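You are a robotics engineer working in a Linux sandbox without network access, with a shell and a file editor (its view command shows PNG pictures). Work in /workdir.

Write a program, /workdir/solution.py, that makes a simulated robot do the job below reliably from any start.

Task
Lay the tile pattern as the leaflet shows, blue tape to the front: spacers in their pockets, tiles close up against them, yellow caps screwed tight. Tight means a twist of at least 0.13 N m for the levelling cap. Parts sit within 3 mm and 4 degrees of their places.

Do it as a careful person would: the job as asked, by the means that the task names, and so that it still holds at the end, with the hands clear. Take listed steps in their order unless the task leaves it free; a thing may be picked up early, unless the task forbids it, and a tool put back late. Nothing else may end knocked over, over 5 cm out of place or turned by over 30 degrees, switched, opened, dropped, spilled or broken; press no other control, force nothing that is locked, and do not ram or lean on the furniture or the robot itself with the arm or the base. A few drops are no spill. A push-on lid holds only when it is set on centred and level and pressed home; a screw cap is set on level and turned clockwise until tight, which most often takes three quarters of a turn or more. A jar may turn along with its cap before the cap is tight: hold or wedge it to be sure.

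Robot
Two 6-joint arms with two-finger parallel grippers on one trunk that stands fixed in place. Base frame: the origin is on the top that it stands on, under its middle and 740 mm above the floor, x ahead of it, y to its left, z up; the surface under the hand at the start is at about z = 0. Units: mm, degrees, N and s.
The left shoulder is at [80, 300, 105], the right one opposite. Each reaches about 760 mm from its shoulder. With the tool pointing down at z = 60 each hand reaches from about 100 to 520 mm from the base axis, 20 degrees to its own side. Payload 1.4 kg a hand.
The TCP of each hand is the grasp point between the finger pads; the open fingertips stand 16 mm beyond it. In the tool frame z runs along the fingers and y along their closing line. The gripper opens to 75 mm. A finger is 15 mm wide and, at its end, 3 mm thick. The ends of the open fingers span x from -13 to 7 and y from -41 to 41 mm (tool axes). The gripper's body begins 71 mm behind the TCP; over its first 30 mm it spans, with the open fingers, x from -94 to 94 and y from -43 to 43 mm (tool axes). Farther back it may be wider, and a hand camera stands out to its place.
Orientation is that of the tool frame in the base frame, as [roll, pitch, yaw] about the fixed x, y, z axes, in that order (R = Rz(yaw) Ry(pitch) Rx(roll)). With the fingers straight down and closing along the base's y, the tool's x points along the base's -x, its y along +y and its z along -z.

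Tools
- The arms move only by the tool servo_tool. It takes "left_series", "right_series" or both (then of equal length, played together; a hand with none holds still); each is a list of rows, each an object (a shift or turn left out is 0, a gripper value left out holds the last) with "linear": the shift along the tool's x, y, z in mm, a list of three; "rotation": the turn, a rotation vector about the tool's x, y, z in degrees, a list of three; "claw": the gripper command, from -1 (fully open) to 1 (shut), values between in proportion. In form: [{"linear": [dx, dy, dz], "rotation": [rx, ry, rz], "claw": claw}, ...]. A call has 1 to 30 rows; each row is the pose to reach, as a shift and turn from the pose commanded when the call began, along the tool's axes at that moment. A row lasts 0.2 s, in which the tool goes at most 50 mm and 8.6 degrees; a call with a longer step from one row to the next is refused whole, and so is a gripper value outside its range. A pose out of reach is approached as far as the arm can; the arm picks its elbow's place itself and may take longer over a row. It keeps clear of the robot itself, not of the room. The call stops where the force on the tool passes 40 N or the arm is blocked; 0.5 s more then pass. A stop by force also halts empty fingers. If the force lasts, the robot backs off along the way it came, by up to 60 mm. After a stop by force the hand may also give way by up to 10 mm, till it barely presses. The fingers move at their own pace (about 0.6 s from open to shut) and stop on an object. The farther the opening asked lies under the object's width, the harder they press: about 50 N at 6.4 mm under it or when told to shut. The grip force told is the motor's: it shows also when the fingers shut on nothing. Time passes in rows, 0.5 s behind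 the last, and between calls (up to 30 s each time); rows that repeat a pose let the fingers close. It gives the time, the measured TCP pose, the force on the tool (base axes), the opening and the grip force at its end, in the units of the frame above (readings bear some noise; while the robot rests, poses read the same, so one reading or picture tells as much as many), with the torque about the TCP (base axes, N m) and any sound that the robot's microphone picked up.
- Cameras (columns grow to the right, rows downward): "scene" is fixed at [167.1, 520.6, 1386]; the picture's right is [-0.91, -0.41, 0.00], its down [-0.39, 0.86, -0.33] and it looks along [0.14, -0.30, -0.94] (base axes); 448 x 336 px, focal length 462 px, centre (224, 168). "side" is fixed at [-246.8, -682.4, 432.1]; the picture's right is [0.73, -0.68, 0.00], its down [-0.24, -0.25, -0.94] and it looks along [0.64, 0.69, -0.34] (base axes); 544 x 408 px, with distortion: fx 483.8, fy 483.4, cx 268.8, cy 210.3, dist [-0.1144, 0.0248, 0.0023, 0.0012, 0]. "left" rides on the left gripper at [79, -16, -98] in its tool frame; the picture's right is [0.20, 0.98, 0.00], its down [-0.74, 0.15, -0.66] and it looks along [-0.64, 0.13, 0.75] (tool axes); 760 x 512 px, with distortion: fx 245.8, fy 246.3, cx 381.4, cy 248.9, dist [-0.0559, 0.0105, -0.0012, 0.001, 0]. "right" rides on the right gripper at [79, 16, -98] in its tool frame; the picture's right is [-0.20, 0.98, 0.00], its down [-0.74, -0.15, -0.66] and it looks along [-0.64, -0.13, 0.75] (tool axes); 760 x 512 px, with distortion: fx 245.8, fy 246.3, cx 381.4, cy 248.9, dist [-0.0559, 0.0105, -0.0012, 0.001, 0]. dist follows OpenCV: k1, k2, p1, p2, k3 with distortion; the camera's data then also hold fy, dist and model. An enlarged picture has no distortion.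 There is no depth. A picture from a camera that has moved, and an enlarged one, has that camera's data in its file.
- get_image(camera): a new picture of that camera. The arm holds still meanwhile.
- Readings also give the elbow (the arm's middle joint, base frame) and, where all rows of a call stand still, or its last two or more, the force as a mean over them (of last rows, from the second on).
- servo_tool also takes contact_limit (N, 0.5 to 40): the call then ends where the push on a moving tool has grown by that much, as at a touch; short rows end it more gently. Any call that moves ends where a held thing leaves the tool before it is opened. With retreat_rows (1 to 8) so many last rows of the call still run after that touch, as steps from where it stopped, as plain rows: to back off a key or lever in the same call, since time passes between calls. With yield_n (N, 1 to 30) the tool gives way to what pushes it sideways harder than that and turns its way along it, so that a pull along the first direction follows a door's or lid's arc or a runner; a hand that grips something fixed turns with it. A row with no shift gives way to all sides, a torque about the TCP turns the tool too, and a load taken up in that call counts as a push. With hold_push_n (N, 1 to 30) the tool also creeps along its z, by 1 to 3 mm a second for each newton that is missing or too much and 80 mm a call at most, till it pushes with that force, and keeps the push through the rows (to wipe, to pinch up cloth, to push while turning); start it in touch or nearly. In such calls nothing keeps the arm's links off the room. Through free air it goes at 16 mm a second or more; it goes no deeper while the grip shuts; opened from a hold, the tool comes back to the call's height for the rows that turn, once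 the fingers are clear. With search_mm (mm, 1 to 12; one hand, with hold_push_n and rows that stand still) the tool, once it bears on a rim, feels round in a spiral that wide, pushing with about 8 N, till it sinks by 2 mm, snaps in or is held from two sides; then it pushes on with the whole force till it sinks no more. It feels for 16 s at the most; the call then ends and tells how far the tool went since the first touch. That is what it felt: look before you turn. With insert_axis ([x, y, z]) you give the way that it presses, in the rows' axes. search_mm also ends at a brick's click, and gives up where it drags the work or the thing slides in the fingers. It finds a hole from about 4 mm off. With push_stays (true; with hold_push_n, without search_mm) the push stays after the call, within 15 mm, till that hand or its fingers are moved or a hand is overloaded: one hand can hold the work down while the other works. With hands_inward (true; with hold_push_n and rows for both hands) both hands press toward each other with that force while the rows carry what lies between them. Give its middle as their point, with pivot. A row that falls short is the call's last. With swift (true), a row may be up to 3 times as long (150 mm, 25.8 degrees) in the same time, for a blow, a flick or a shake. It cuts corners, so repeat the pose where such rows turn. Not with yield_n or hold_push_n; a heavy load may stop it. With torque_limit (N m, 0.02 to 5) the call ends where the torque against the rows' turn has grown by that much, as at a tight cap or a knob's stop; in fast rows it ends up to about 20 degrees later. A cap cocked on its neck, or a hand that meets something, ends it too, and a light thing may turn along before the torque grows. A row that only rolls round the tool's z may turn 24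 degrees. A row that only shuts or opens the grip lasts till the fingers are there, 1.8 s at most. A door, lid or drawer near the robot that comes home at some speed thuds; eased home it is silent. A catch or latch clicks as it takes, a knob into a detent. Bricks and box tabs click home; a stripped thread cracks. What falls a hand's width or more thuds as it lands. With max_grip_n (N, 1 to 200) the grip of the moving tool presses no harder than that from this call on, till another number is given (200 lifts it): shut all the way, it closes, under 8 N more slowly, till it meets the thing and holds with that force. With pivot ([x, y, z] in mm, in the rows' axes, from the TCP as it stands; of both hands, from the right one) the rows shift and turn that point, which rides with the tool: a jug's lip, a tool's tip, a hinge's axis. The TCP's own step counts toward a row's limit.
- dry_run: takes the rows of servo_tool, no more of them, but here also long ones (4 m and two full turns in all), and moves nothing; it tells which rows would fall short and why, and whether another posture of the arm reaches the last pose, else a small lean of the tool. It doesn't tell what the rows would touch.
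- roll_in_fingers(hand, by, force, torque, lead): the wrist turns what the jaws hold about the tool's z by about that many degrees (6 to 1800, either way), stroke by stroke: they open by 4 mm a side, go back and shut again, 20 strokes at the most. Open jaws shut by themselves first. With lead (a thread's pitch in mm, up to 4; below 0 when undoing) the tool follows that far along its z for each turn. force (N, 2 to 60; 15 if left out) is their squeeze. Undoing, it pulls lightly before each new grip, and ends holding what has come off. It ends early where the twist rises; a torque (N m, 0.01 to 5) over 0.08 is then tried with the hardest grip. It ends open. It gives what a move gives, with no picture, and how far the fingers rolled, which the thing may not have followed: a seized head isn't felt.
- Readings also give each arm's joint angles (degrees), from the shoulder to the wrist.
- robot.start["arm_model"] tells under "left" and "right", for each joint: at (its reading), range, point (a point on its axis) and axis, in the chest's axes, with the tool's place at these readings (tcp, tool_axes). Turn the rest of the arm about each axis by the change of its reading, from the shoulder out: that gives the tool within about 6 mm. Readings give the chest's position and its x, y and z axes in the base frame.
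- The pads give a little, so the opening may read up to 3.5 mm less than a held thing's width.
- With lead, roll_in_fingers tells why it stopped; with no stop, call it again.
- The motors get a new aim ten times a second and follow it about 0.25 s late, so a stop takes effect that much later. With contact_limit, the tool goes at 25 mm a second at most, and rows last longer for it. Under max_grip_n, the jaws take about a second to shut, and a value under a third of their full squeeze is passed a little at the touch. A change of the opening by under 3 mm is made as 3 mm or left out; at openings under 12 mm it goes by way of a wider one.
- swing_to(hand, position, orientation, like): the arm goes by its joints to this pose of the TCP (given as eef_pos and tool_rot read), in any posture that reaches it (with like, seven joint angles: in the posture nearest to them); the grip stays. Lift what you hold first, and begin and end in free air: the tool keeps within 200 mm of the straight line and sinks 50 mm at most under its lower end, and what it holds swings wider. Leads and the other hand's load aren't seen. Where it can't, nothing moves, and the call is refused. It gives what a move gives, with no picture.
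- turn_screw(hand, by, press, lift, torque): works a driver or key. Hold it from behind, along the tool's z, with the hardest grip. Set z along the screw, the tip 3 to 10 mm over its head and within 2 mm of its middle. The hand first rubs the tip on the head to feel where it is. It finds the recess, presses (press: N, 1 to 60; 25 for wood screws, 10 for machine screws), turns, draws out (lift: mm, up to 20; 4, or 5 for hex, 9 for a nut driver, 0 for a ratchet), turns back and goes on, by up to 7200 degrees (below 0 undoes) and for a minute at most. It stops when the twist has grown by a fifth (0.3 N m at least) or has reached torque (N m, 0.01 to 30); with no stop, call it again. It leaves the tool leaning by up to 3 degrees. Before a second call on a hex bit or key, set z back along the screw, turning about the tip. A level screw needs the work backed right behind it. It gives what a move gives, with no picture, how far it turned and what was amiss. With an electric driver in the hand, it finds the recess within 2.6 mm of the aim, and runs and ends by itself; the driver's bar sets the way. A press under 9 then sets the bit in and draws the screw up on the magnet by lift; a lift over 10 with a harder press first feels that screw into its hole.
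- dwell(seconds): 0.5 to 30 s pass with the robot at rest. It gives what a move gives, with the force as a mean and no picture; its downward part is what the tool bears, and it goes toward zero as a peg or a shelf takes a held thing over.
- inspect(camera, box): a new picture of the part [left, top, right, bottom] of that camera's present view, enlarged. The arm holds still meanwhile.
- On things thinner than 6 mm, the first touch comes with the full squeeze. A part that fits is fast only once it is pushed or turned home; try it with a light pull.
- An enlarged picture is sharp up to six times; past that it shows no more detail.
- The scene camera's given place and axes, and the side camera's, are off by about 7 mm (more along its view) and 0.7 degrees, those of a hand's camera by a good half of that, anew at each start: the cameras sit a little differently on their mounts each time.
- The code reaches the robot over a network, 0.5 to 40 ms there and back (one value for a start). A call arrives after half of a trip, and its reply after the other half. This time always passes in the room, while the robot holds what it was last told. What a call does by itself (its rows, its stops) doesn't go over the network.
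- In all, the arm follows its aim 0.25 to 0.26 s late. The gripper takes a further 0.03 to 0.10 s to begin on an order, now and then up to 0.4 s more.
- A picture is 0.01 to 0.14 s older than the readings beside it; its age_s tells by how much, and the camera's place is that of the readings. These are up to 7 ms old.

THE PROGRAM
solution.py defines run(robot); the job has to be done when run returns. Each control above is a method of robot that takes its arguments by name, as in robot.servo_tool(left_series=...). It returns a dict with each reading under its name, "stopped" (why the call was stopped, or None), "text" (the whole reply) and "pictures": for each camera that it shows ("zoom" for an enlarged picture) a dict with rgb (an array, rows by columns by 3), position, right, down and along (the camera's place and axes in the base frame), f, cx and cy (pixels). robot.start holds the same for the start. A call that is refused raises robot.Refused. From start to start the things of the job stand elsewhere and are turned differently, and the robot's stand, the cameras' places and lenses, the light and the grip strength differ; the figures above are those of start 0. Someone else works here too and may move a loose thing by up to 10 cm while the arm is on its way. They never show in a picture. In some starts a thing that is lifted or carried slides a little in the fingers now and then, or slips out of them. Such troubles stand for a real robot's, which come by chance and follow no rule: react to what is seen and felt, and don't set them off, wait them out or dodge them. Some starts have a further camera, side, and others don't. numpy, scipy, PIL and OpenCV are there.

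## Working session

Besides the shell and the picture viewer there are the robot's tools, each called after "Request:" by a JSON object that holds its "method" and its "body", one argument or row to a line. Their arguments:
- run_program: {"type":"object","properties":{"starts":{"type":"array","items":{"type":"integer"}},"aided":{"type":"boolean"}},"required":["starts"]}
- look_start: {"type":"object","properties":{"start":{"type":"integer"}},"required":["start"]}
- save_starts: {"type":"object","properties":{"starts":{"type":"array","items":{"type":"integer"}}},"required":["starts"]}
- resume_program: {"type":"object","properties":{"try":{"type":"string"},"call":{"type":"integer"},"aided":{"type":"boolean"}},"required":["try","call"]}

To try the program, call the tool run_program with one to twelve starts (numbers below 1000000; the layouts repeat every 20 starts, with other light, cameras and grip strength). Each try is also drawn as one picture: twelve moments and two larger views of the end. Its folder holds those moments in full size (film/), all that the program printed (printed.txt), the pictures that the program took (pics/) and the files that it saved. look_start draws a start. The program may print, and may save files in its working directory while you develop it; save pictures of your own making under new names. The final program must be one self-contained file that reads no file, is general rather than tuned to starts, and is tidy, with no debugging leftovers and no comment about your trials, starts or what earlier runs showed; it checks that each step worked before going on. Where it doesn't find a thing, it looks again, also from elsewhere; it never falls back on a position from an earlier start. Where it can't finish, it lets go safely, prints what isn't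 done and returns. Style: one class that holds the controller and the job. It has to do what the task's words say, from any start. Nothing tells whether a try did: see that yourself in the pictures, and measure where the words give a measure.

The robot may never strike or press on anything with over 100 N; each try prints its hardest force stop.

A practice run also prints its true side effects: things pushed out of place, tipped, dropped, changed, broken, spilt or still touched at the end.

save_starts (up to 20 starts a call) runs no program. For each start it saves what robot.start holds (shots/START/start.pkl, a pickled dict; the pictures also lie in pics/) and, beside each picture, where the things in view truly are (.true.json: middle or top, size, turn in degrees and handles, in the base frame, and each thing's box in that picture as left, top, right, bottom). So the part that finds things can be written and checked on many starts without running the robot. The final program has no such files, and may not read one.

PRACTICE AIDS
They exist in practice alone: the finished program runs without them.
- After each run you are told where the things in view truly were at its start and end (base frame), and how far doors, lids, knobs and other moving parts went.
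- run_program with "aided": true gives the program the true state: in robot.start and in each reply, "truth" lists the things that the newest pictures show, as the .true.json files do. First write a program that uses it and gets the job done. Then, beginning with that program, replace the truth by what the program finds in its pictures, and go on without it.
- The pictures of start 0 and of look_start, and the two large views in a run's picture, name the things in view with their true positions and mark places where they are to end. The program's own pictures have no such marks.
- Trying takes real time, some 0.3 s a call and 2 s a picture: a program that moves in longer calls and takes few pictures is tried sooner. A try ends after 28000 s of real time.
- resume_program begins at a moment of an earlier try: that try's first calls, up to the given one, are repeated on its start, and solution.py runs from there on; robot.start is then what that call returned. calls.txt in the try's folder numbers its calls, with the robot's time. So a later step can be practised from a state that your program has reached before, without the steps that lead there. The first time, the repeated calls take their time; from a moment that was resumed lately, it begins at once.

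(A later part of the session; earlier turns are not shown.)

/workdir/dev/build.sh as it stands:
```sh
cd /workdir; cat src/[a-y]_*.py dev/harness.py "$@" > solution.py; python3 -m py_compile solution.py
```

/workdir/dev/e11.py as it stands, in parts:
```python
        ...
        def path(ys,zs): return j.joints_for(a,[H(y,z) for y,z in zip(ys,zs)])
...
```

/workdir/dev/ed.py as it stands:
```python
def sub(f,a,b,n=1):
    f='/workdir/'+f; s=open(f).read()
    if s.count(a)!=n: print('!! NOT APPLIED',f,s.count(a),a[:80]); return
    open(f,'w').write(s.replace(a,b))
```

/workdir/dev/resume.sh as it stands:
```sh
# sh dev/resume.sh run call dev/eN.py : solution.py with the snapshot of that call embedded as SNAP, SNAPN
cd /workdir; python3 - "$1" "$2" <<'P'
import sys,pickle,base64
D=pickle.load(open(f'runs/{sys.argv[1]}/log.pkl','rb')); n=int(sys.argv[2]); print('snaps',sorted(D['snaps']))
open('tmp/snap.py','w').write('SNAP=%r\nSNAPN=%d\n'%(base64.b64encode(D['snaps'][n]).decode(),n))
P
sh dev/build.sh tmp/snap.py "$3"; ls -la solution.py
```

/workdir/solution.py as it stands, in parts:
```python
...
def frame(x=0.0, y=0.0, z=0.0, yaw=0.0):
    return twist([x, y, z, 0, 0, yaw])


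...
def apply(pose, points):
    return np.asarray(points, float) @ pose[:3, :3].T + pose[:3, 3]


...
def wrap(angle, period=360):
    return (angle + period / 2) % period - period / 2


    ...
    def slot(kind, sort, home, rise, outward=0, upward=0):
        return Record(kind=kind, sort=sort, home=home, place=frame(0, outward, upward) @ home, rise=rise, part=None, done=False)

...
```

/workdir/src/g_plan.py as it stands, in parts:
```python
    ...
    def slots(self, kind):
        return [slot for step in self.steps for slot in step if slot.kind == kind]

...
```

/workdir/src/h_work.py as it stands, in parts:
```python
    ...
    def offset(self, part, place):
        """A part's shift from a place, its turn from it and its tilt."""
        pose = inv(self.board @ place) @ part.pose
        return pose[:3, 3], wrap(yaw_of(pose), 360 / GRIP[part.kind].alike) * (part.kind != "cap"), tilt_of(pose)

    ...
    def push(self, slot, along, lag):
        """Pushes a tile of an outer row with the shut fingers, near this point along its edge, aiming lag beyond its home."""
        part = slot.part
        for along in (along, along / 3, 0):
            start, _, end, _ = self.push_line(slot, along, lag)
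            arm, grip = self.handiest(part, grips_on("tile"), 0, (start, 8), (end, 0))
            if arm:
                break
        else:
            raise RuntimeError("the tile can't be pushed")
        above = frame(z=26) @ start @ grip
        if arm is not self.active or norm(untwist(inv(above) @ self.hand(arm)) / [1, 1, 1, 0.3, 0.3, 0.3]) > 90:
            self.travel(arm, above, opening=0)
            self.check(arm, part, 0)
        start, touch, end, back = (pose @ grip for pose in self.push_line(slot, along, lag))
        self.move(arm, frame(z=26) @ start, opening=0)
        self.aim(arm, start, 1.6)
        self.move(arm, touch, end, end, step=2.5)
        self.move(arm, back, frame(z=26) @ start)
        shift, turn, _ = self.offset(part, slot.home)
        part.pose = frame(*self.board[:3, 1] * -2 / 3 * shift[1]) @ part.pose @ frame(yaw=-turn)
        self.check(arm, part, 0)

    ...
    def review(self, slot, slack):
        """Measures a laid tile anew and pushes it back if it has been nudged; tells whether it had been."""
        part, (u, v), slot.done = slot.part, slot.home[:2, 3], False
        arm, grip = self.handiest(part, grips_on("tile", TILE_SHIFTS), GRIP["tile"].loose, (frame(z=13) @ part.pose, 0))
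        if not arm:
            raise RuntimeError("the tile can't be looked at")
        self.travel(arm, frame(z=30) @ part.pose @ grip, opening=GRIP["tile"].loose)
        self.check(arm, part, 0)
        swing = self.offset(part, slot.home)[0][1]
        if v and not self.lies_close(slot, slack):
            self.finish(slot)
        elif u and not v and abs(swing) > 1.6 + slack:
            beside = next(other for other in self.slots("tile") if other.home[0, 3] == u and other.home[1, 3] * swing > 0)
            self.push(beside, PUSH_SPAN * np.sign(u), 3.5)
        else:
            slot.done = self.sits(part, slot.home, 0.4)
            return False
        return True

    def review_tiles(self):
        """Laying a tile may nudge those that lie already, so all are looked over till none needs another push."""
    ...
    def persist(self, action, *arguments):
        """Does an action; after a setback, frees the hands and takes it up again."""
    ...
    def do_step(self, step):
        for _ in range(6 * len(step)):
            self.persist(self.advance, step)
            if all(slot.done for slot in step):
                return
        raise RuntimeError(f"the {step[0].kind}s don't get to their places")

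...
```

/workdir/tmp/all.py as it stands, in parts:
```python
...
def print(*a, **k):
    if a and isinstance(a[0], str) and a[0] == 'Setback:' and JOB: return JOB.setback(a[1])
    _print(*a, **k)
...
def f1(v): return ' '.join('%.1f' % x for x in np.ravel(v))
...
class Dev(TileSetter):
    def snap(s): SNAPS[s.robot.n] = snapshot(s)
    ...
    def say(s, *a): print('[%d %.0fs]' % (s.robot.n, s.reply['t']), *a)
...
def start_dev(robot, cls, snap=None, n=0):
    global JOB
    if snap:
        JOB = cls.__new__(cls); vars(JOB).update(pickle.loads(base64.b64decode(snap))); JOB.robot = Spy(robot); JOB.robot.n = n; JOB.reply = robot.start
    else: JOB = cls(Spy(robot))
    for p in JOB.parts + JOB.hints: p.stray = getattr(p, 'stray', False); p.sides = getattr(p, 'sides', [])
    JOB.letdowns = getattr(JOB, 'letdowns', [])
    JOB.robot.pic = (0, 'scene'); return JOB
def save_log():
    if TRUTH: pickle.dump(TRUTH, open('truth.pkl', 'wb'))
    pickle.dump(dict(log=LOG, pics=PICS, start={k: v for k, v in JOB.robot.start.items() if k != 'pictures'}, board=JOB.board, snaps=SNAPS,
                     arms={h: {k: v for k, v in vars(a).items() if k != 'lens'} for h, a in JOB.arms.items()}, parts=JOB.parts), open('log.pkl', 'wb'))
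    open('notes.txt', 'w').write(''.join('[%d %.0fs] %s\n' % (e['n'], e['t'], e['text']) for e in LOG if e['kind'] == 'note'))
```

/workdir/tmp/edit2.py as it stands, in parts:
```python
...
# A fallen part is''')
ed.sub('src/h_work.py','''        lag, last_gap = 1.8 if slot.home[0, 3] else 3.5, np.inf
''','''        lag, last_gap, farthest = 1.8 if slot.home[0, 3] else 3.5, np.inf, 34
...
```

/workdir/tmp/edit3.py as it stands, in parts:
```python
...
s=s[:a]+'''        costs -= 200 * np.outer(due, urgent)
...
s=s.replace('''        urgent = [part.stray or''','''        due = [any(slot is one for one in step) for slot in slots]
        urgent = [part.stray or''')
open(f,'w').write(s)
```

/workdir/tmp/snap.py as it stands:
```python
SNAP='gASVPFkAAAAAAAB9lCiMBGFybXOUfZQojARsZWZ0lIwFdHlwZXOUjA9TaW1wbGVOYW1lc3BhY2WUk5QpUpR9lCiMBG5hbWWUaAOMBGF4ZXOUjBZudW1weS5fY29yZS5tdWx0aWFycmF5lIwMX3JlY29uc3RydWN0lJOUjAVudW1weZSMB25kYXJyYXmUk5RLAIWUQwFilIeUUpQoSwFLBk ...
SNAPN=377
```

```bash
cd /workdir; export OMP_NUM_THREADS=1 OPENBLAS_NUM_THREADS=1
python3 - <<'P'
import sys; sys.path.insert(0,'dev')
import ed
ed.sub('src/h_work.py','''        shift, turn, _ = self.offset(part, slot.home)
        part.pose = frame(*self.board[:3, 1] * -2 / 3 * shift[1]) @ part.pose @ frame(yaw=-turn)
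''','''        part.pose = self.board @ slot.home @ frame(*self.offset(part, slot.home)[0][:2] / [1, 3])
''')
P
cat > dev/e17.py <<'P'
def true_of(j, slot):
    if not TRUTH: return 'no truth'
    board = None
    for n, _, things in TRUTH[::-1]:
        things = things['things'] if isinstance(things, dict) else things
        board = next((t for t in things if t['name'] == 'backer board'), None)
        if board: break
    B = frame(*board['centre'][:2], 0, board['yaw'])
    for n, _, things in TRUTH[:-3:-1]:
        for t in things['things'] if isinstance(things, dict) else things:
            d = apply(inv(B), t['centre'])[:2] - slot.home[:2, 3]
            if 'tile' in t['name'] and norm(d) < 20: return 'TRUE %s %.0f' % (f1(d), wrap(t['yaw'] - board['yaw'], 180))
    return 'unseen'
class T(Dev):
    def finish(s, slot):
        if slot is s.skip: s.skip = None; slot.part.pose = s.board @ slot.home; slot.done = True; return
        super().finish(slot)
    def check(s, arm, part, level):
        super().check(arm, part, level)
        if s.talk and part.slot:
            shift, turn, _ = s.offset(part, part.slot.home); s.say('  ', f1(part.slot.home[:2, 3]), arm.name[0], 'seen', f1(shift[:2]), '%.1f' % turn, true_of(s, part.slot))
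    def push(s, slot, along, lag):
        if s.talk: s.say('push', f1(slot.home[:2, 3]), 'along %.0f lag %.1f' % (along, lag))
        super().push(slot, along, lag)
def swing(j, slot, lag):
    fake = Record(**vars(slot)); fake.home = slot.home @ frame(y=-0.01); u = np.sign(slot.home[0, 3])
    j.push(fake, 34 * u, lag); slot.part.pose = j.board @ slot.home
def experiment(j):
    j.talk = False; rng = np.random.default_rng(int(abs(j.board[0, 3] * 10)))
    j.skip = j.steps[2][int(rng.choice([1, 1, 0, 2]))]; j.say('skip', f1(j.skip.home[:2, 3])); skipped = j.skip
    for step in j.steps[:3]: j.do_step(step)
    j.talk = True
    for k in (0, 2):
        if j.steps[2][k] is not skipped: j.persist(swing, j, j.steps[1][k], float(rng.choice([4.5, 6, 7.5])))
    j.talk = False; j.do_step(j.steps[3]); j.talk = True; j.snap(); j.say('review'); j.review_tiles(); j.say('done', *[int(s.done) for s in j.slots('tile')]); j.persist(j.withdraw)
def run(robot):
    j = start_dev(robot, T); j.talk = False; j.skip = None
    try: j.persist(j.prepare); experiment(j); j.say('end')
    except Exception: print(traceback.format_exc()[-900:])
    finally: save_log()
P
python3 dev/mock.py 035_start602 61 'exec(open("dev/e17.py").read()); j.__class__=T; experiment(j)' | tail -40; sh dev/build.sh dev/e17.py
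```

```text
[61 0s] skip 0.0 54.0
[260 293s] push -104.0 -0.0 along -34 lag 4.5
[263 296s]    -104.0 0.0 l seen 0.1 -0.0 -0.0 no truth
[269 302s]    -104.0 0.0 l seen 0.1 -0.0 0.0 no truth
[269 302s] push 104.0 -0.0 along 34 lag 7.5
[272 305s]    104.0 0.0 l seen 0.1 -0.1 -0.0 no truth
[278 311s]    104.0 0.0 l seen 0.1 -0.0 0.0 no truth
[368 424s] review
[372 434s]    -104.0 0.0 l seen 0.0 0.0 0.0 no truth
[375 436s]    -104.0 54.0 l seen 0.0 0.3 0.0 no truth
[378 439s]    -104.0 -54.0 l seen 0.0 -0.3 0.0 no truth
[381 442s]    0.0 0.0 l seen 0.1 -0.1 -0.0 no truth
[384 443s]    0.0 54.0 l seen -0.0 0.0 0.0 no truth
[387 446s]    0.0 -54.0 l seen 0.0 -0.3 0.0 no truth
[390 448s]    104.0 0.0 l seen 0.0 0.0 0.0 no truth
[394 459s]    104.0 54.0 r seen 0.1 0.3 0.0 no truth
[398 468s]    104.0 -54.0 r seen 0.1 -0.3 0.0 no truth
[398 468s] done 1 1 1 1 1 1 1 1 1
end t 475 calls 401 cpu 19
```

Request:
{"method": "run_program", "body": {
  "starts": [705,739,716,700,708],
  "aided": true
}}

```text
start 705: the program ran to its end; ended at 835 s after 448 calls; force stops 0; side effects: none; picture: runs/039_start705/film.png
truly, at the start (base frame, mm): backer board middle [370.0, 40.0, 23.0], turned -90.0 degrees; glazed tile middle [370.0, 425.0, 23.0], turned -90.0 degrees; glazed tile middle [265.0, 295.0, 23.0], turned -90.0 degrees; glazed tile middle [370.0, -215.0, 23.0], turned -90.0 degrees; glazed tile middle [475.0, 295.0, 23.0], turned -90.0 degrees; glazed tile middle [475.0, -215.0, 23.0], turned -90.0 degrees; glazed tile middle [265.0, 425.0, 23.0], turned -90.0 degrees; glazed tile middle [265.0, -215.0, 23.0], turned -90.0 degrees; glazed tile middle [370.0, 295.0, 23.0], turned -90.0 degrees; glazed tile middle [475.0, 425.0, 23.0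], turned -90.0 degrees; levelling spacer middle [250.0, -310.0, 32.0], turned -90.0 degrees; levelling spacer middle [330.0, -310.0, 32.0], turned -90.0 degrees; levelling spacer middle [410.0, -310.0, 32.0], turned -90.0 degrees; levelling spacer middle [490.0, -310.0, 32.0], turned -90.0 degrees; levelling cap middle [235.0, -391.0, 24.0], turned -148.0 degrees; levelling cap middle [330.0, -372.0, 24.0], turned -90.0 degrees
truly, at the end (base frame, mm): backer board middle [370.0, 40.0, 23.0], turned -90.0 degrees; glazed tile middle [316.0, 144.0, 29.0], turned 90.0 degrees; glazed tile middle [423.0, 143.0, 29.0], turned 90.0 degrees; glazed tile middle [317.0, -64.0, 29.0], turned 90.0 degrees; glazed tile middle [369.0, 143.0, 29.0], turned 90.0 degrees; glazed tile middle [424.0, -64.0, 29.0], turned 90.0 degrees; glazed tile middle [423.0, 39.0, 29.0], turned 90.0 degrees; glazed tile middle [316.0, 40.0, 29.0], turned 90.0 degrees; glazed tile middle [371.0, -64.0, 29.0], turned 91.0 degrees; glazed tile middle [370.0, 39.0, 29.0], turned 90.0 degrees; levelling spacer middle [397.0, -12.0, 41.0], turned 180.0 degrees; levelling spacer middle [343.0, -12.0, 41.0], turned -180.0 degrees; levelling spacer middle [343.0, 91.0, 41.0], turned 180.0 degrees; levelling spacer middle [397.0, 92.0, 41.0], turned -90.0 degrees; levelling cap middle [235.0, -391.0, 24.0], turned -148.0 degrees; levelling cap middle [330.0, -372.0, 24.0], turned -90.0 degrees
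[63 121s] skip -104.0 54.0
[268 506s] push 104.0 -0.0 along 34 lag 4.5
[271 511s]    104.0 0.0 l seen -0.2 -0.7 -0.2 TRUE 0.0 -1.0 0
[277 518s]    104.0 0.0 l seen -0.4 0.4 0.6 TRUE 0.0 1.0 1
[369 684s] review
[373 699s]    -104.0 0.0 l seen 0.8 -0.9 0.3 TRUE 1.0 -1.0 0
[376 705s]    -104.0 54.0 l seen -0.4 4.7 -0.1 TRUE 0.0 5.0 0
[376 705s] push -104.0 54.0 along -1 lag 1.8
[382 713s]    -104.0 54.0 l seen -0.7 3.2 -0.2 TRUE 0.0 3.0 0
[382 713s] push -104.0 54.0 along -1 lag 2.6
[388 721s]    -104.0 54.0 l seen -0.8 0.8 -0.0 TRUE 0.0 1.0 0
[388 721s] push -104.0 54.0 along -1 lag 3.4
[394 728s]    -104.0 54.0 l seen 0.9 -0.9 0.1 TRUE 1.0 -1.0 0
[397 733s]    -104.0 -54.0 l seen -1.6 0.2 -0.1 TRUE -0.0 0.0 0
[400 738s]    0.0 0.0 l seen 0.1 0.0 0.2 TRUE 1.0 0.0 0
[403 742s]    0.0 54.0 l seen 0.6 -0.4 -0.3 TRUE 1.0 -1.0 0
[406 747s]    0.0 -54.0 l seen -0.1 0.2 -0.1 TRUE -0.0 0.0 0
[409 751s]    104.0 0.0 l seen -0.3 0.4 0.7 TRUE 0.0 1.0 1
[413 764s]    104.0 54.0 r seen 0.2 -0.4 -0.2 TRUE 0.0 0.0 0
[416 770s]    104.0 -54.0 r seen 0.1 0.9 0.4 TRUE -0.0 1.0 0
[420 782s]    -104.0 0.0 l seen 0.8 -0.7 0.3 TRUE 1.0 -1.0 0
[423 786s]    -104.0 54.0 l seen 0.9 -0.8 0.0 TRUE 1.0 -1.0 0
[426 790s]    -104.0 -54.0 l seen -0.4 0.4 -0.1 TRUE -0.0 0.0 0
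[429 795s]    0.0 0.0 l seen 0.3 -0.1 0.1 TRUE 1.0 0.0 0
[432 799s]    0.0 54.0 l seen 0.8 -0.6 -0.4 TRUE 1.0 -1.0 0
[435 804s]    0.0 -54.0 l seen 0.2 0.2 -0.1 TRUE -0.0 0.0 0
[438 808s]    104.0 0.0 l seen -0.0 0.3 0.6 TRUE 0.0 1.0 1
[442 821s]    104.0 54.0 r seen 0.1 -0.4 -0.2 TRUE 0.0 0.0 0
[445 826s]    104.0 -54.0 r seen 0.0 0.8 0.4 TRUE -0.0 1.0 0
[445 826s] done 1 1 1 1 1 1 1 1 1
[448 835s] end

start 739: the program ran to its end; ended at 944 s after 501 calls; force stops 0; side effects: none; picture: runs/039_start739/film.png
truly, at the start (base frame, mm): backer board middle [320.0, 40.0, 23.0], turned -90.0 degrees; glazed tile middle [320.0, 425.0, 23.0], turned -90.0 degrees; glazed tile middle [215.0, 295.0, 23.0], turned -90.0 degrees; glazed tile middle [320.0, -215.0, 23.0], turned -90.0 degrees; glazed tile middle [425.0, 295.0, 23.0], turned -90.0 degrees; glazed tile middle [425.0, -215.0, 23.0], turned -90.0 degrees; glazed tile middle [215.0, 425.0, 23.0], turned -90.0 degrees; glazed tile middle [215.0, -215.0, 23.0], turned -90.0 degrees; glazed tile middle [320.0, 295.0, 23.0], turned -90.0 degrees; glazed tile middle [425.0, 425.0, 23.0], turned -90.0 degrees; levelling spacer middle [200.0, -310.0, 32.0], turned -90.0 degrees; levelling spacer middle [280.0, -310.0, 32.0], turned -90.0 degrees; levelling spacer middle [360.0, -310.0, 32.0], turned -90.0 degrees; levelling spacer middle [440.0, -310.0, 32.0], turned -90.0 degrees; levelling cap middle [200.0, -372.0, 24.0], turned -90.0 degrees; levelling cap middle [261.0, -377.0, 24.0], turned 5.0 degrees
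truly, at the end (base frame, mm): backer board middle [320.0, 40.0, 23.0], turned -90.0 degrees; glazed tile middle [322.0, -64.0, 29.0], turned 92.0 degrees; glazed tile middle [374.0, 144.0, 29.0], turned 89.0 degrees; glazed tile middle [266.0, -64.0, 29.0], turned 90.0 degrees; glazed tile middle [321.0, 144.0, 29.0], turned 89.0 degrees; glazed tile middle [374.0, -64.0, 29.0], turned 90.0 degrees; glazed tile middle [374.0, 40.0, 29.0], turned 90.0 degrees; glazed tile middle [267.0, 39.0, 29.0], turned 90.0 degrees; glazed tile middle [265.0, 144.0, 29.0], turned 90.0 degrees; glazed tile middle [320.0, 41.0, 29.0], turned 90.0 degrees; levelling spacer middle [293.0, -13.0, 41.0], turned -180.0 degrees; levelling spacer middle [347.0, -12.0, 41.0], turned 180.0 degrees; levelling spacer middle [293.0, 92.0, 41.0], turned -179.0 degrees; levelling spacer middle [347.0, 92.0, 41.0], turned 0.0 degrees; levelling cap middle [200.0, -372.0, 24.0], turned -90.0 degrees; levelling cap middle [261.0, -377.0, 24.0], turned 5.0 degrees
[63 123s] skip 0.0 54.0
[318 624s] push -104.0 -0.0 along -34 lag 4.5
[321 629s]    -104.0 0.0 l seen -0.2 -0.2 0.1 TRUE -0.0 0.0 0
[328 637s]    -104.0 0.0 l seen -0.2 1.1 -0.7 TRUE 0.0 1.0 -1
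[328 637s] push 104.0 -0.0 along 34 lag 4.5
[331 642s]    104.0 0.0 l seen 0.3 -0.3 0.1 TRUE 0.0 -1.0 0
[338 651s]    104.0 0.0 l seen 0.2 0.1 0.5 TRUE 0.0 0.0 1
[434 824s] review
[437 831s]    -104.0 0.0 r seen -0.4 1.2 -1.1 TRUE 0.0 2.0 -1
[441 847s]    -104.0 54.0 l seen 0.4 -0.0 -0.6 TRUE 0.0 0.0 -1
[444 851s]    -104.0 -54.0 l seen -0.6 -1.0 0.0 TRUE -0.0 -1.0 0
[447 855s]    0.0 0.0 l seen -0.7 -0.2 -0.3 TRUE -1.0 0.0 0
[450 862s]    0.0 54.0 l seen -0.5 3.9 -0.4 TRUE 0.0 4.0 0
[450 862s] push 0.0 54.0 along -2 lag 3.5
[459 876s]    0.0 54.0 l seen 0.0 -0.4 -0.3 TRUE 0.0 0.0 0
[462 881s]    0.0 -54.0 l seen 0.8 0.4 -0.2 TRUE 1.0 1.0 0
[465 886s]    104.0 0.0 l seen -0.2 1.9 1.9 TRUE 0.0 2.0 2
[468 890s]    104.0 54.0 l seen -0.6 -0.1 -0.0 TRUE 0.0 0.0 0
[471 895s]    104.0 -54.0 l seen 0.4 -0.8 0.1 TRUE -0.0 0.0 0
[474 900s]    -104.0 0.0 l seen -0.2 1.1 -1.0 TRUE 0.0 1.0 -1
[477 904s]    -104.0 54.0 l seen 0.4 0.1 -0.6 TRUE 0.0 0.0 -1
[480 908s]    -104.0 -54.0 l seen -0.4 -1.0 0.0 TRUE -0.0 -1.0 0
[483 912s]    0.0 0.0 l seen -0.8 0.1 -0.1 TRUE -1.0 0.0 0
[486 917s]    0.0 54.0 l seen 0.1 -0.2 -0.3 TRUE 0.0 0.0 0
[489 921s]    0.0 -54.0 l seen 0.9 0.5 -0.1 TRUE 1.0 1.0 0
[492 926s]    104.0 0.0 l seen -0.3 1.9 2.1 TRUE 0.0 2.0 2
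[495 930s]    104.0 54.0 l seen -0.6 -0.1 -0.0 TRUE 0.0 0.0 0
[498 934s]    104.0 -54.0 l seen 0.4 -0.7 0.1 TRUE -0.0 0.0 0
[498 934s] done 1 1 1 1 1 1 1 1 1
[501 944s] end

start 716: the program ran to its end; ended at 816 s after 459 calls; force stops 0; side effects: none; picture: runs/039_start716/film.png
truly, at the start (base frame, mm): backer board middle [340.0, 33.0, 23.0], turned 96.0 degrees; glazed tile middle [370.0, 425.0, 23.0], turned -90.0 degrees; glazed tile middle [265.0, 295.0, 23.0], turned -90.0 degrees; glazed tile middle [370.0, -215.0, 23.0], turned -90.0 degrees; glazed tile middle [475.0, 295.0, 23.0], turned -90.0 degrees; glazed tile middle [475.0, -215.0, 23.0], turned -90.0 degrees; glazed tile middle [265.0, 425.0, 23.0], turned -90.0 degrees; glazed tile middle [265.0, -215.0, 23.0], turned -90.0 degrees; glazed tile middle [370.0, 295.0, 23.0], turned -90.0 degrees; glazed tile middle [475.0, 425.0, 23.0], turned -90.0 degrees; levelling spacer middle [250.0, -310.0, 32.0], turned -90.0 degrees; levelling spacer middle [330.0, -310.0, 32.0], turned -90.0 degrees; levelling spacer middle [410.0, -310.0, 32.0], turned -90.0 degrees; levelling spacer middle [510.0, -319.0, 32.0], turned -96.0 degrees; levelling cap middle [250.0, -372.0, 24.0], turned -90.0 degrees; levelling cap middle [330.0, -372.0, 24.0], turned -90.0 degrees
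truly, at the end (base frame, mm): backer board middle [340.0, 33.0, 23.0], turned 96.0 degrees; glazed tile middle [327.0, 136.0, 29.0], turned -82.0 degrees; glazed tile middle [393.0, 39.0, 29.0], turned -84.0 degrees; glazed tile middle [339.0, 33.0, 29.0], turned -84.0 degrees; glazed tile middle [298.0, -77.0, 29.0], turned -83.0 degrees; glazed tile middle [275.0, 130.0, 29.0], turned -84.0 degrees; glazed tile middle [405.0, -64.0, 29.0], turned 97.0 degrees; glazed tile middle [350.0, -71.0, 29.0], turned -84.0 degrees; glazed tile middle [286.0, 27.0, 29.0], turned 96.0 degrees; glazed tile middle [381.0, 142.0, 29.0], turned -83.0 degrees; levelling spacer middle [307.0, 81.0, 41.0], turned 6.0 degrees; levelling spacer middle [319.0, -22.0, 41.0], turned 6.0 degrees; levelling spacer middle [372.0, -16.0, 41.0], turned 7.0 degrees; levelling spacer middle [361.0, 87.0, 41.0], turned -174.0 degrees; levelling cap middle [250.0, -372.0, 24.0], turned -90.0 degrees; levelling cap middle [330.0, -372.0, 24.0], turned -90.0 degrees
[63 120s] skip 0.0 54.0
   STOP 267 stopped in row 5 (left hand): the held thing left the tool; the commanded pose is now the measured one
[267 498s] SETBACK stopped in row 5 (left hand): the held thing left the tool; the commanded pose is now the 
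[270 503s] strays after 1 zooms | red 360.9 301.3 22.7 yaw 92 tilt 0
[288 538s] push -104.0 -0.0 along -34 lag 6.0
[291 542s]    -104.0 0.0 l seen -0.7 0.1 0.1 TRUE -0.6 -0.1 0
[297 549s]    -104.0 0.0 l seen -0.5 1.2 -0.7 TRUE -0.5 0.9 0
[297 549s] push 104.0 -0.0 along 34 lag 7.5
[300 554s]    104.0 0.0 l seen -0.2 0.6 -0.1 TRUE -0.3 1.2 0
[306 561s]    104.0 0.0 l seen -0.3 1.8 1.7 TRUE -0.2 2.2 2
[395 722s] review
[398 727s]    -104.0 0.0 l seen -0.3 1.3 -1.2 TRUE -0.5 0.9 0
[401 731s]    -104.0 54.0 l seen -0.0 -0.1 -0.2 TRUE -1.0 -0.7 1
[404 735s]    -104.0 -54.0 l seen 0.6 -0.5 0.1 TRUE 0.7 -0.5 1
[407 739s]    0.0 0.0 l seen -0.0 0.1 0.0 TRUE 0.1 1.0 0
[410 744s]    0.0 54.0 l seen 0.0 4.3 -0.1 TRUE -0.8 5.4 0
[410 744s] push 0.0 54.0 along -0 lag 3.5
[417 754s]    0.0 54.0 l seen -0.1 -0.5 0.0 TRUE -0.3 0.3 0
[420 758s]    0.0 -54.0 l seen -0.2 0.4 -0.1 TRUE 0.4 0.7 0
[423 763s]    104.0 0.0 l seen -0.2 1.4 1.9 TRUE -0.2 2.2 2
[426 766s]    104.0 54.0 l seen 0.1 -0.7 -0.3 TRUE -0.7 0.5 0
[429 770s]    104.0 -54.0 l seen -0.4 0.6 0.4 TRUE 0.1 1.8 1
[432 775s]    -104.0 0.0 l seen -0.2 1.1 -0.9 TRUE -0.5 0.9 0
[435 779s]    -104.0 54.0 l seen -0.2 -0.3 0.1 TRUE -1.0 -0.7 1
[438 783s]    -104.0 -54.0 l seen 0.6 -0.6 0.2 TRUE 0.7 -0.5 1
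[441 787s]    0.0 0.0 l seen -0.2 0.3 -0.1 TRUE 0.1 1.0 0
[444 791s]    0.0 54.0 l seen 0.1 -0.5 -0.1 TRUE -0.3 0.3 0
[447 796s]    0.0 -54.0 l seen -0.3 0.5 -0.1 TRUE 0.4 0.7 0
[450 800s]    104.0 0.0 l seen -0.2 1.5 1.8 TRUE -0.2 2.2 2
[453 804s]    104.0 54.0 l seen 0.1 -0.7 -0.3 TRUE -0.7 0.5 0
[456 808s]    104.0 -54.0 l seen -0.5 0.6 0.3 TRUE 0.1 1.8 1
[456 808s] done 1 1 1 1 1 1 1 1 1
[459 816s] end

start 700: the program ran to its end; ended at 780 s after 443 calls; force stops 0; side effects: none; picture: runs/039_start700/film.png
truly, at the start (base frame, mm): backer board middle [370.0, 40.0, 23.0], turned -90.0 degrees; glazed tile middle [370.0, 425.0, 23.0], turned -90.0 degrees; glazed tile middle [265.0, 295.0, 23.0], turned -90.0 degrees; glazed tile middle [370.0, -215.0, 23.0], turned -90.0 degrees; glazed tile middle [475.0, 295.0, 23.0], turned -90.0 degrees; glazed tile middle [475.0, -215.0, 23.0], turned -90.0 degrees; glazed tile middle [265.0, 425.0, 23.0], turned -90.0 degrees; glazed tile middle [265.0, -215.0, 23.0], turned -90.0 degrees; glazed tile middle [370.0, 295.0, 23.0], turned -90.0 degrees; glazed tile middle [475.0, 425.0, 23.0], turned -90.0 degrees; levelling spacer middle [250.0, -310.0, 32.0], turned -90.0 degrees; levelling spacer middle [330.0, -310.0, 32.0], turned -90.0 degrees; levelling spacer middle [410.0, -310.0, 32.0], turned -90.0 degrees; levelling spacer middle [490.0, -310.0, 32.0], turned -90.0 degrees; levelling cap middle [250.0, -372.0, 24.0], turned -90.0 degrees; levelling cap middle [328.0, -390.0, 24.0], turned -78.0 degrees
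truly, at the end (base frame, mm): backer board middle [370.0, 40.0, 23.0], turned -90.0 degrees; glazed tile middle [371.0, -63.0, 29.0], turned 90.0 degrees; glazed tile middle [425.0, 144.0, 29.0], turned 90.0 degrees; glazed tile middle [317.0, -64.0, 29.0], turned 90.0 degrees; glazed tile middle [372.0, 144.0, 29.0], turned 89.0 degrees; glazed tile middle [424.0, -64.0, 29.0], turned 90.0 degrees; glazed tile middle [424.0, 40.0, 29.0], turned 90.0 degrees; glazed tile middle [317.0, 40.0, 29.0], turned 90.0 degrees; glazed tile middle [316.0, 144.0, 29.0], turned 90.0 degrees; glazed tile middle [371.0, 40.0, 29.0], turned 90.0 degrees; levelling spacer middle [397.0, -12.0, 41.0], turned -1.0 degrees; levelling spacer middle [343.0, -12.0, 41.0], turned -180.0 degrees; levelling cap middle [250.0, -372.0, 24.0], turned -90.0 degrees; levelling cap middle [328.0, -390.0, 24.0], turned -78.0 degrees; levelling cap middle [399.0, -368.0, 24.0], turned -105.0 degrees; levelling cap middle [490.0, -372.0, 24.0], turned -90.0 degrees
[63 120s] skip 0.0 54.0
[259 476s] push -104.0 -0.0 along -34 lag 7.5
[262 481s]    -104.0 0.0 l seen -0.1 -0.5 0.2 TRUE 0.0 0.0 0
[268 488s]    -104.0 0.0 l seen -0.1 1.5 -1.3 TRUE 0.0 2.0 -1
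[268 488s] push 104.0 -0.0 along 34 lag 4.5
[271 493s]    104.0 0.0 l seen -0.5 0.8 0.5 TRUE -1.0 1.0 0
[280 504s]    104.0 0.0 l seen -0.5 0.8 0.5 TRUE -1.0 1.0 0
[373 668s] review
[377 680s]    -104.0 0.0 l seen 0.0 1.7 -1.5 TRUE 0.0 2.0 -1
[380 684s]    -104.0 54.0 l seen 0.1 0.6 -0.3 TRUE 0.0 1.0 0
[383 688s]    -104.0 -54.0 l seen 0.2 -0.2 -0.2 TRUE -0.0 0.0 0
[386 692s]    0.0 0.0 l seen -0.3 0.3 -0.2 TRUE 0.0 1.0 0
[389 697s]    0.0 54.0 l seen -0.2 5.1 -0.0 TRUE 0.0 5.0 0
[389 697s] push 0.0 54.0 along -0 lag 3.5
[395 705s]    0.0 54.0 l seen -0.0 2.1 0.4 TRUE 0.0 2.0 0
[395 705s] push 0.0 54.0 along 4 lag 4.0
[401 713s]    0.0 54.0 l seen -0.0 -0.1 0.3 TRUE 0.0 0.0 0
[404 718s]    0.0 -54.0 l seen 0.5 0.5 0.2 TRUE -0.0 1.0 0
[407 723s]    104.0 0.0 l seen -0.6 0.4 0.4 TRUE -1.0 1.0 0
[410 727s]    104.0 54.0 l seen -0.5 -0.7 -0.3 TRUE 0.0 0.0 0
[413 731s]    104.0 -54.0 l seen 0.3 0.4 0.2 TRUE -0.0 1.0 0
[416 736s]    -104.0 0.0 l seen 0.0 1.8 -1.5 TRUE 0.0 2.0 -1
[419 740s]    -104.0 54.0 l seen 0.1 0.6 -0.3 TRUE 0.0 1.0 0
[422 744s]    -104.0 -54.0 l seen 0.2 -0.1 -0.3 TRUE -0.0 0.0 0
[425 748s]    0.0 0.0 l seen -0.3 0.5 -0.1 TRUE 0.0 1.0 0
[428 753s]    0.0 54.0 l seen 0.1 0.1 0.3 TRUE 0.0 0.0 0
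[431 757s]    0.0 -54.0 l seen 0.5 0.6 0.2 TRUE -0.0 1.0 0
[434 762s]    104.0 0.0 l seen -0.7 0.5 0.4 TRUE -1.0 1.0 0
[437 766s]    104.0 54.0 l seen -0.4 -0.5 -0.4 TRUE 0.0 0.0 0
[440 770s]    104.0 -54.0 l seen 0.3 0.5 0.3 TRUE -0.0 1.0 0
[440 770s] done 1 1 1 1 1 1 1 1 1
[443 780s] end

start 708: the program ran to its end; ended at 988 s after 504 calls; force stops 0; side effects: none; picture: runs/039_start708/film.png
truly, at the start (base frame, mm): backer board middle [320.0, 90.0, 23.0], turned -90.0 degrees; glazed tile middle [320.0, 475.0, 23.0], turned -90.0 degrees; glazed tile middle [215.0, 345.0, 23.0], turned -90.0 degrees; glazed tile middle [320.0, -165.0, 23.0], turned -90.0 degrees; glazed tile middle [425.0, 345.0, 23.0], turned -90.0 degrees; glazed tile middle [425.0, -165.0, 23.0], turned -90.0 degrees; glazed tile middle [215.0, 475.0, 23.0], turned -90.0 degrees; glazed tile middle [215.0, -165.0, 23.0], turned -90.0 degrees; glazed tile middle [320.0, 345.0, 23.0], turned -90.0 degrees; glazed tile middle [425.0, 475.0, 23.0], turned -90.0 degrees; levelling spacer middle [200.0, -260.0, 32.0], turned -90.0 degrees; levelling spacer middle [280.0, -260.0, 32.0], turned -90.0 degrees; levelling spacer middle [360.0, -260.0, 32.0], turned -90.0 degrees; levelling spacer middle [440.0, -260.0, 32.0], turned -90.0 degrees; levelling cap middle [200.0, -322.0, 24.0], turned -90.0 degrees; levelling cap middle [261.0, -313.0, 24.0], turned 31.0 degrees
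truly, at the end (base frame, mm): backer board middle [320.0, 90.0, 23.0], turned -90.0 degrees; glazed tile middle [321.0, -14.0, 29.0], turned 91.0 degrees; glazed tile middle [320.0, 194.0, 29.0], turned 90.0 degrees; glazed tile middle [266.0, -14.0, 29.0], turned 90.0 degrees; glazed tile middle [374.0, 193.0, 29.0], turned 90.0 degrees; glazed tile middle [374.0, -14.0, 29.0], turned 90.0 degrees; glazed tile middle [374.0, 89.0, 29.0], turned 89.0 degrees; glazed tile middle [267.0, 90.0, 29.0], turned -90.0 degrees; glazed tile middle [267.0, 194.0, 29.0], turned 90.0 degrees; glazed tile middle [320.0, 90.0, 29.0], turned 90.0 degrees; levelling spacer middle [347.0, 38.0, 41.0], turned -1.0 degrees; levelling spacer middle [347.0, 142.0, 41.0], turned 180.0 degrees; levelling spacer middle [293.0, 38.0, 41.0], turned 179.0 degrees; levelling spacer middle [293.0, 142.0, 41.0], turned -90.0 degrees; levelling cap middle [200.0, -322.0, 24.0], turned -90.0 degrees; levelling cap middle [261.0, -313.0, 24.0], turned 31.0 degrees
pose is now the measured one
[147 286s] SETBACK stopped in row 4 (left hand): the held thing left the tool; the commanded pose is now the 
[165 331s] strays after 4 zooms | cream 371.3 465.2 26.0 yaw 98 tilt 36
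[185 417s] SETBACK the tile is not where it was
   STOP 191 stopped in row 7 (left hand): the held thing left the tool; the commanded pose is now the measured one
[191 434s] SETBACK stopped in row 7 (left hand): the held thing left the tool; the commanded pose is now the 
[194 439s] strays after 1 zooms | green 242.5 345.2 19.6 yaw 1 tilt 8
[201 458s] SETBACK the fingers missed the tile
[206 460s] strays after 3 zooms | green 216.5 344.5 24.3 yaw 91 tilt 0
   STOP 229 stopped in row 5 (left hand): the held thing left the tool; the commanded pose is now the measured one
[229 520s] SETBACK stopped in row 5 (left hand): the held thing left the tool; the commanded pose is now the 
[233 523s] strays after 2 zooms | red 321.7 477.7 25.9 yaw 91 tilt 0
[340 723s] push 104.0 -0.0 along 34 lag 4.5
[343 727s]    104.0 0.0 l seen 0.3 -0.5 -0.1 TRUE 0.0 -1.0 0
[349 735s]    104.0 0.0 l seen -0.1 0.8 1.1 TRUE 0.0 1.0 1
[433 876s] review
[437 889s]    -104.0 0.0 l seen -0.4 -0.1 -0.1 TRUE -0.0 0.0 0
[440 893s]    -104.0 54.0 l seen 0.1 4.8 0.0 TRUE 0.0 5.0 0
[440 893s] push -104.0 54.0 along 0 lag 1.8
[447 903s]    -104.0 54.0 l seen -0.3 2.9 0.1 TRUE 0.0 3.0 0
[447 903s] push -104.0 54.0 along 0 lag 2.6
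[453 911s]    -104.0 54.0 l seen -0.4 0.1 0.2 TRUE 1.0 0.0 0
[456 915s]    -104.0 -54.0 l seen -0.1 0.3 -0.4 TRUE -0.0 1.0 0
[459 919s]    0.0 0.0 l seen -0.2 -0.2 0.3 TRUE 0.0 0.0 0
[462 924s]    0.0 54.0 l seen 0.3 -0.2 -0.5 TRUE 1.0 0.0 -1
[465 928s]    0.0 -54.0 l seen 0.4 0.6 0.2 TRUE -0.0 1.0 0
[468 933s]    104.0 0.0 l seen -0.1 0.6 1.1 TRUE 0.0 1.0 1
[471 937s]    104.0 54.0 l seen -0.6 -0.0 0.5 TRUE 0.0 0.0 0
[474 941s]    104.0 -54.0 l seen -0.2 0.1 -0.1 TRUE -0.0 0.0 0
[477 946s]    -104.0 0.0 l seen -0.4 0.0 -0.1 TRUE -0.0 0.0 0
[480 950s]    -104.0 54.0 l seen -0.1 0.2 0.2 TRUE 1.0 0.0 0
[483 954s]    -104.0 -54.0 l seen -0.1 0.3 -0.4 TRUE -0.0 1.0 0
[486 958s]    0.0 0.0 l seen -0.1 -0.1 0.3 TRUE 0.0 0.0 0
[489 962s]    0.0 54.0 l seen 0.4 -0.1 -0.5 TRUE 1.0 0.0 -1
[492 966s]    0.0 -54.0 l seen 0.4 0.6 0.2 TRUE -0.0 1.0 0
[495 971s]    104.0 0.0 l seen -0.2 0.7 1.3 TRUE 0.0 1.0 1
[498 975s]    104.0 54.0 l seen -0.6 0.0 0.5 TRUE 0.0 0.0 0
[501 979s]    104.0 -54.0 l seen -0.1 0.2 -0.1 TRUE -0.0 0.0 0
[501 979s] done 1 1 1 1 1 1 1 1 1
[504 988s] end
```

```bash
cd /workdir; export OMP_NUM_THREADS=1 OPENBLAS_NUM_THREADS=1
python3 - <<'P'
import sys; sys.path.insert(0,'dev')
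import ed
ed.sub('src/h_work.py','abs(swing) > 1.6 + slack','abs(swing) > 1.4 + slack')
s=open('dev/e17.py').read()
s=s[:s.index('def run(robot)')]+'''def run(robot):
    j = start_dev(robot, T, SNAP, SNAPN); j.talk = True; j.skip = None
    try:
        j.review_tiles(); j.say('done', *[int(s.done) for s in j.slots('tile')]); j.talk = False; j.do_step(j.steps[4]); j.persist(j.withdraw); j.say('end')
    except Exception: print(traceback.format_exc()[-900:])
    finally: save_log()
'''
open('dev/e18.py','w').write(s)
P
sh dev/resume.sh 039_start739 434 dev/e18.py; sed -n '432,437p' runs/039_start739/calls.txt | cut -c1-150
```

```text
snaps [113, 128, 143, 156, 175, 192, 209, 227, 246, 259, 278, 298, 338, 357, 370, 389, 397, 418, 434, 450]
-rw-r--r-- 1 agent agent 133018 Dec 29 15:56 solution.py
432 823.6 s servo_tool
433 823.6 s get_image
434 823.6 s inspect
435 831.1 s servo_tool
436 831.1 s get_image
437 831.1 s inspect
```

Request:
{"method": "resume_program", "body": {
  "try": "039_start739",
  "call": 434,
  "aided": true
}}

```text
start 739: the program ran to its end; ended at 1640 s after 437 calls; force stops 0; side effects: none; picture: runs/040_start739/film.png
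truly, at the start (base frame, mm): backer board middle [320.0, 40.0, 23.0], turned -90.0 degrees; glazed tile middle [320.0, 425.0, 23.0], turned -90.0 degrees; glazed tile middle [215.0, 295.0, 23.0], turned -90.0 degrees; glazed tile middle [320.0, -215.0, 23.0], turned -90.0 degrees; glazed tile middle [425.0, 295.0, 23.0], turned -90.0 degrees; glazed tile middle [425.0, -215.0, 23.0], turned -90.0 degrees; glazed tile middle [215.0, 425.0, 23.0], turned -90.0 degrees; glazed tile middle [215.0, -215.0, 23.0], turned -90.0 degrees; glazed tile middle [320.0, 295.0, 23.0], turned -90.0 degrees; glazed tile middle [425.0, 425.0, 23.0], turned -90.0 degrees; levelling spacer middle [200.0, -310.0, 32.0], turned -90.0 degrees; levelling spacer middle [280.0, -310.0, 32.0], turned -90.0 degrees; levelling spacer middle [360.0, -310.0, 32.0], turned -90.0 degrees; levelling spacer middle [440.0, -310.0, 32.0], turned -90.0 degrees; levelling cap middle [200.0, -372.0, 24.0], turned -90.0 degrees; levelling cap middle [261.0, -377.0, 24.0], turned 5.0 degrees
truly, at the end (base frame, mm): backer board middle [320.0, 40.0, 23.0], turned -90.0 degrees; glazed tile middle [321.0, -64.0, 29.0], turned 91.0 degrees; glazed tile middle [376.0, 144.0, 29.0], turned 91.0 degrees; glazed tile middle [265.0, -64.0, 29.0], turned 90.0 degrees; glazed tile middle [321.0, 144.0, 29.0], turned 90.0 degrees; glazed tile middle [374.0, -65.0, 29.0], turned 90.0 degrees; glazed tile middle [375.0, 39.0, 29.0], turned 90.0 degrees; glazed tile middle [266.0, 40.0, 29.0], turned 90.0 degrees; glazed tile middle [267.0, 144.0, 29.0], turned 90.0 degrees; glazed tile middle [320.0, 40.0, 29.0], turned 91.0 degrees; levelling spacer middle [293.0, -12.0, 41.0], turned 178.0 degrees; levelling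 spacer middle [347.0, -12.0, 41.0], turned 178.0 degrees; levelling spacer middle [293.0, 92.0, 41.0], turned 178.0 degrees; levelling spacer middle [347.0, 92.0, 41.0], turned -1.0 degrees; levelling cap middle [347.0, -12.0, 46.0], turned -38.0 degrees; levelling cap middle [293.0, -12.0, 46.0], turned -80.0 degrees
[437 826s]    -104.0 0.0 r seen -0.4 1.1 -1.0 TRUE 0.0 2.0 -1
[441 842s]    -104.0 54.0 l seen 0.4 0.0 -0.6 TRUE 0.0 0.0 -1
[444 846s]    -104.0 -54.0 l seen -0.6 -1.0 0.0 TRUE -0.0 -1.0 0
[444 846s] push -104.0 -54.0 along -0 lag 1.8
[450 854s]    -104.0 -54.0 l seen -0.4 0.7 -0.0 TRUE -0.0 1.0 0
[453 859s]    0.0 0.0 l seen -0.9 -0.3 -0.3 TRUE -1.0 0.0 0
[456 864s]    0.0 54.0 l seen -0.6 3.9 -0.5 TRUE 0.0 4.0 0
[456 864s] push 0.0 54.0 along -2 lag 3.5
[463 874s]    0.0 54.0 l seen -0.1 0.4 -0.0 TRUE 0.0 1.0 0
[466 879s]    0.0 -54.0 l seen 1.2 0.3 -0.3 TRUE 1.0 1.0 0
[469 884s]    104.0 0.0 l seen -0.1 2.0 1.9 TRUE 0.0 2.0 2
[469 884s] push 104.0 54.0 along 34 lag 3.5
[473 897s]    104.0 54.0 r seen -0.4 0.1 -0.1 TRUE 0.0 0.0 0
[480 906s]    104.0 54.0 r seen -0.7 -0.3 -0.4 TRUE -1.0 0.0 0
[483 910s]    104.0 54.0 r seen -0.6 -0.4 -0.4 TRUE -1.0 0.0 0
[486 914s]    104.0 -54.0 r seen 0.6 -0.5 0.1 TRUE -0.0 0.0 0
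[489 919s]    -104.0 0.0 r seen -0.3 0.9 -0.9 TRUE 0.0 2.0 -1
[493 932s]    -104.0 54.0 l seen 0.4 -0.2 -0.6 TRUE 0.0 0.0 -1
[496 937s]    -104.0 -54.0 l seen 0.1 0.6 -0.2 TRUE -0.0 1.0 0
[499 941s]    0.0 0.0 l seen -0.5 -0.1 -0.0 TRUE -1.0 0.0 0
[502 946s]    0.0 54.0 l seen -0.1 0.6 0.2 TRUE 0.0 1.0 0
[505 950s]    0.0 -54.0 l seen 1.2 0.4 -0.0 TRUE 1.0 1.0 0
[508 956s]    104.0 0.0 l seen -0.1 1.8 1.7 TRUE 0.0 2.0 2
[511 960s]    104.0 54.0 l seen -0.7 -0.7 -0.4 TRUE -1.0 0.0 0
[514 964s]    104.0 -54.0 l seen 0.7 -0.6 0.2 TRUE -0.0 0.0 0
[514 964s] done 1 1 1 1 1 1 1 1 1
[871 1640s] end
```

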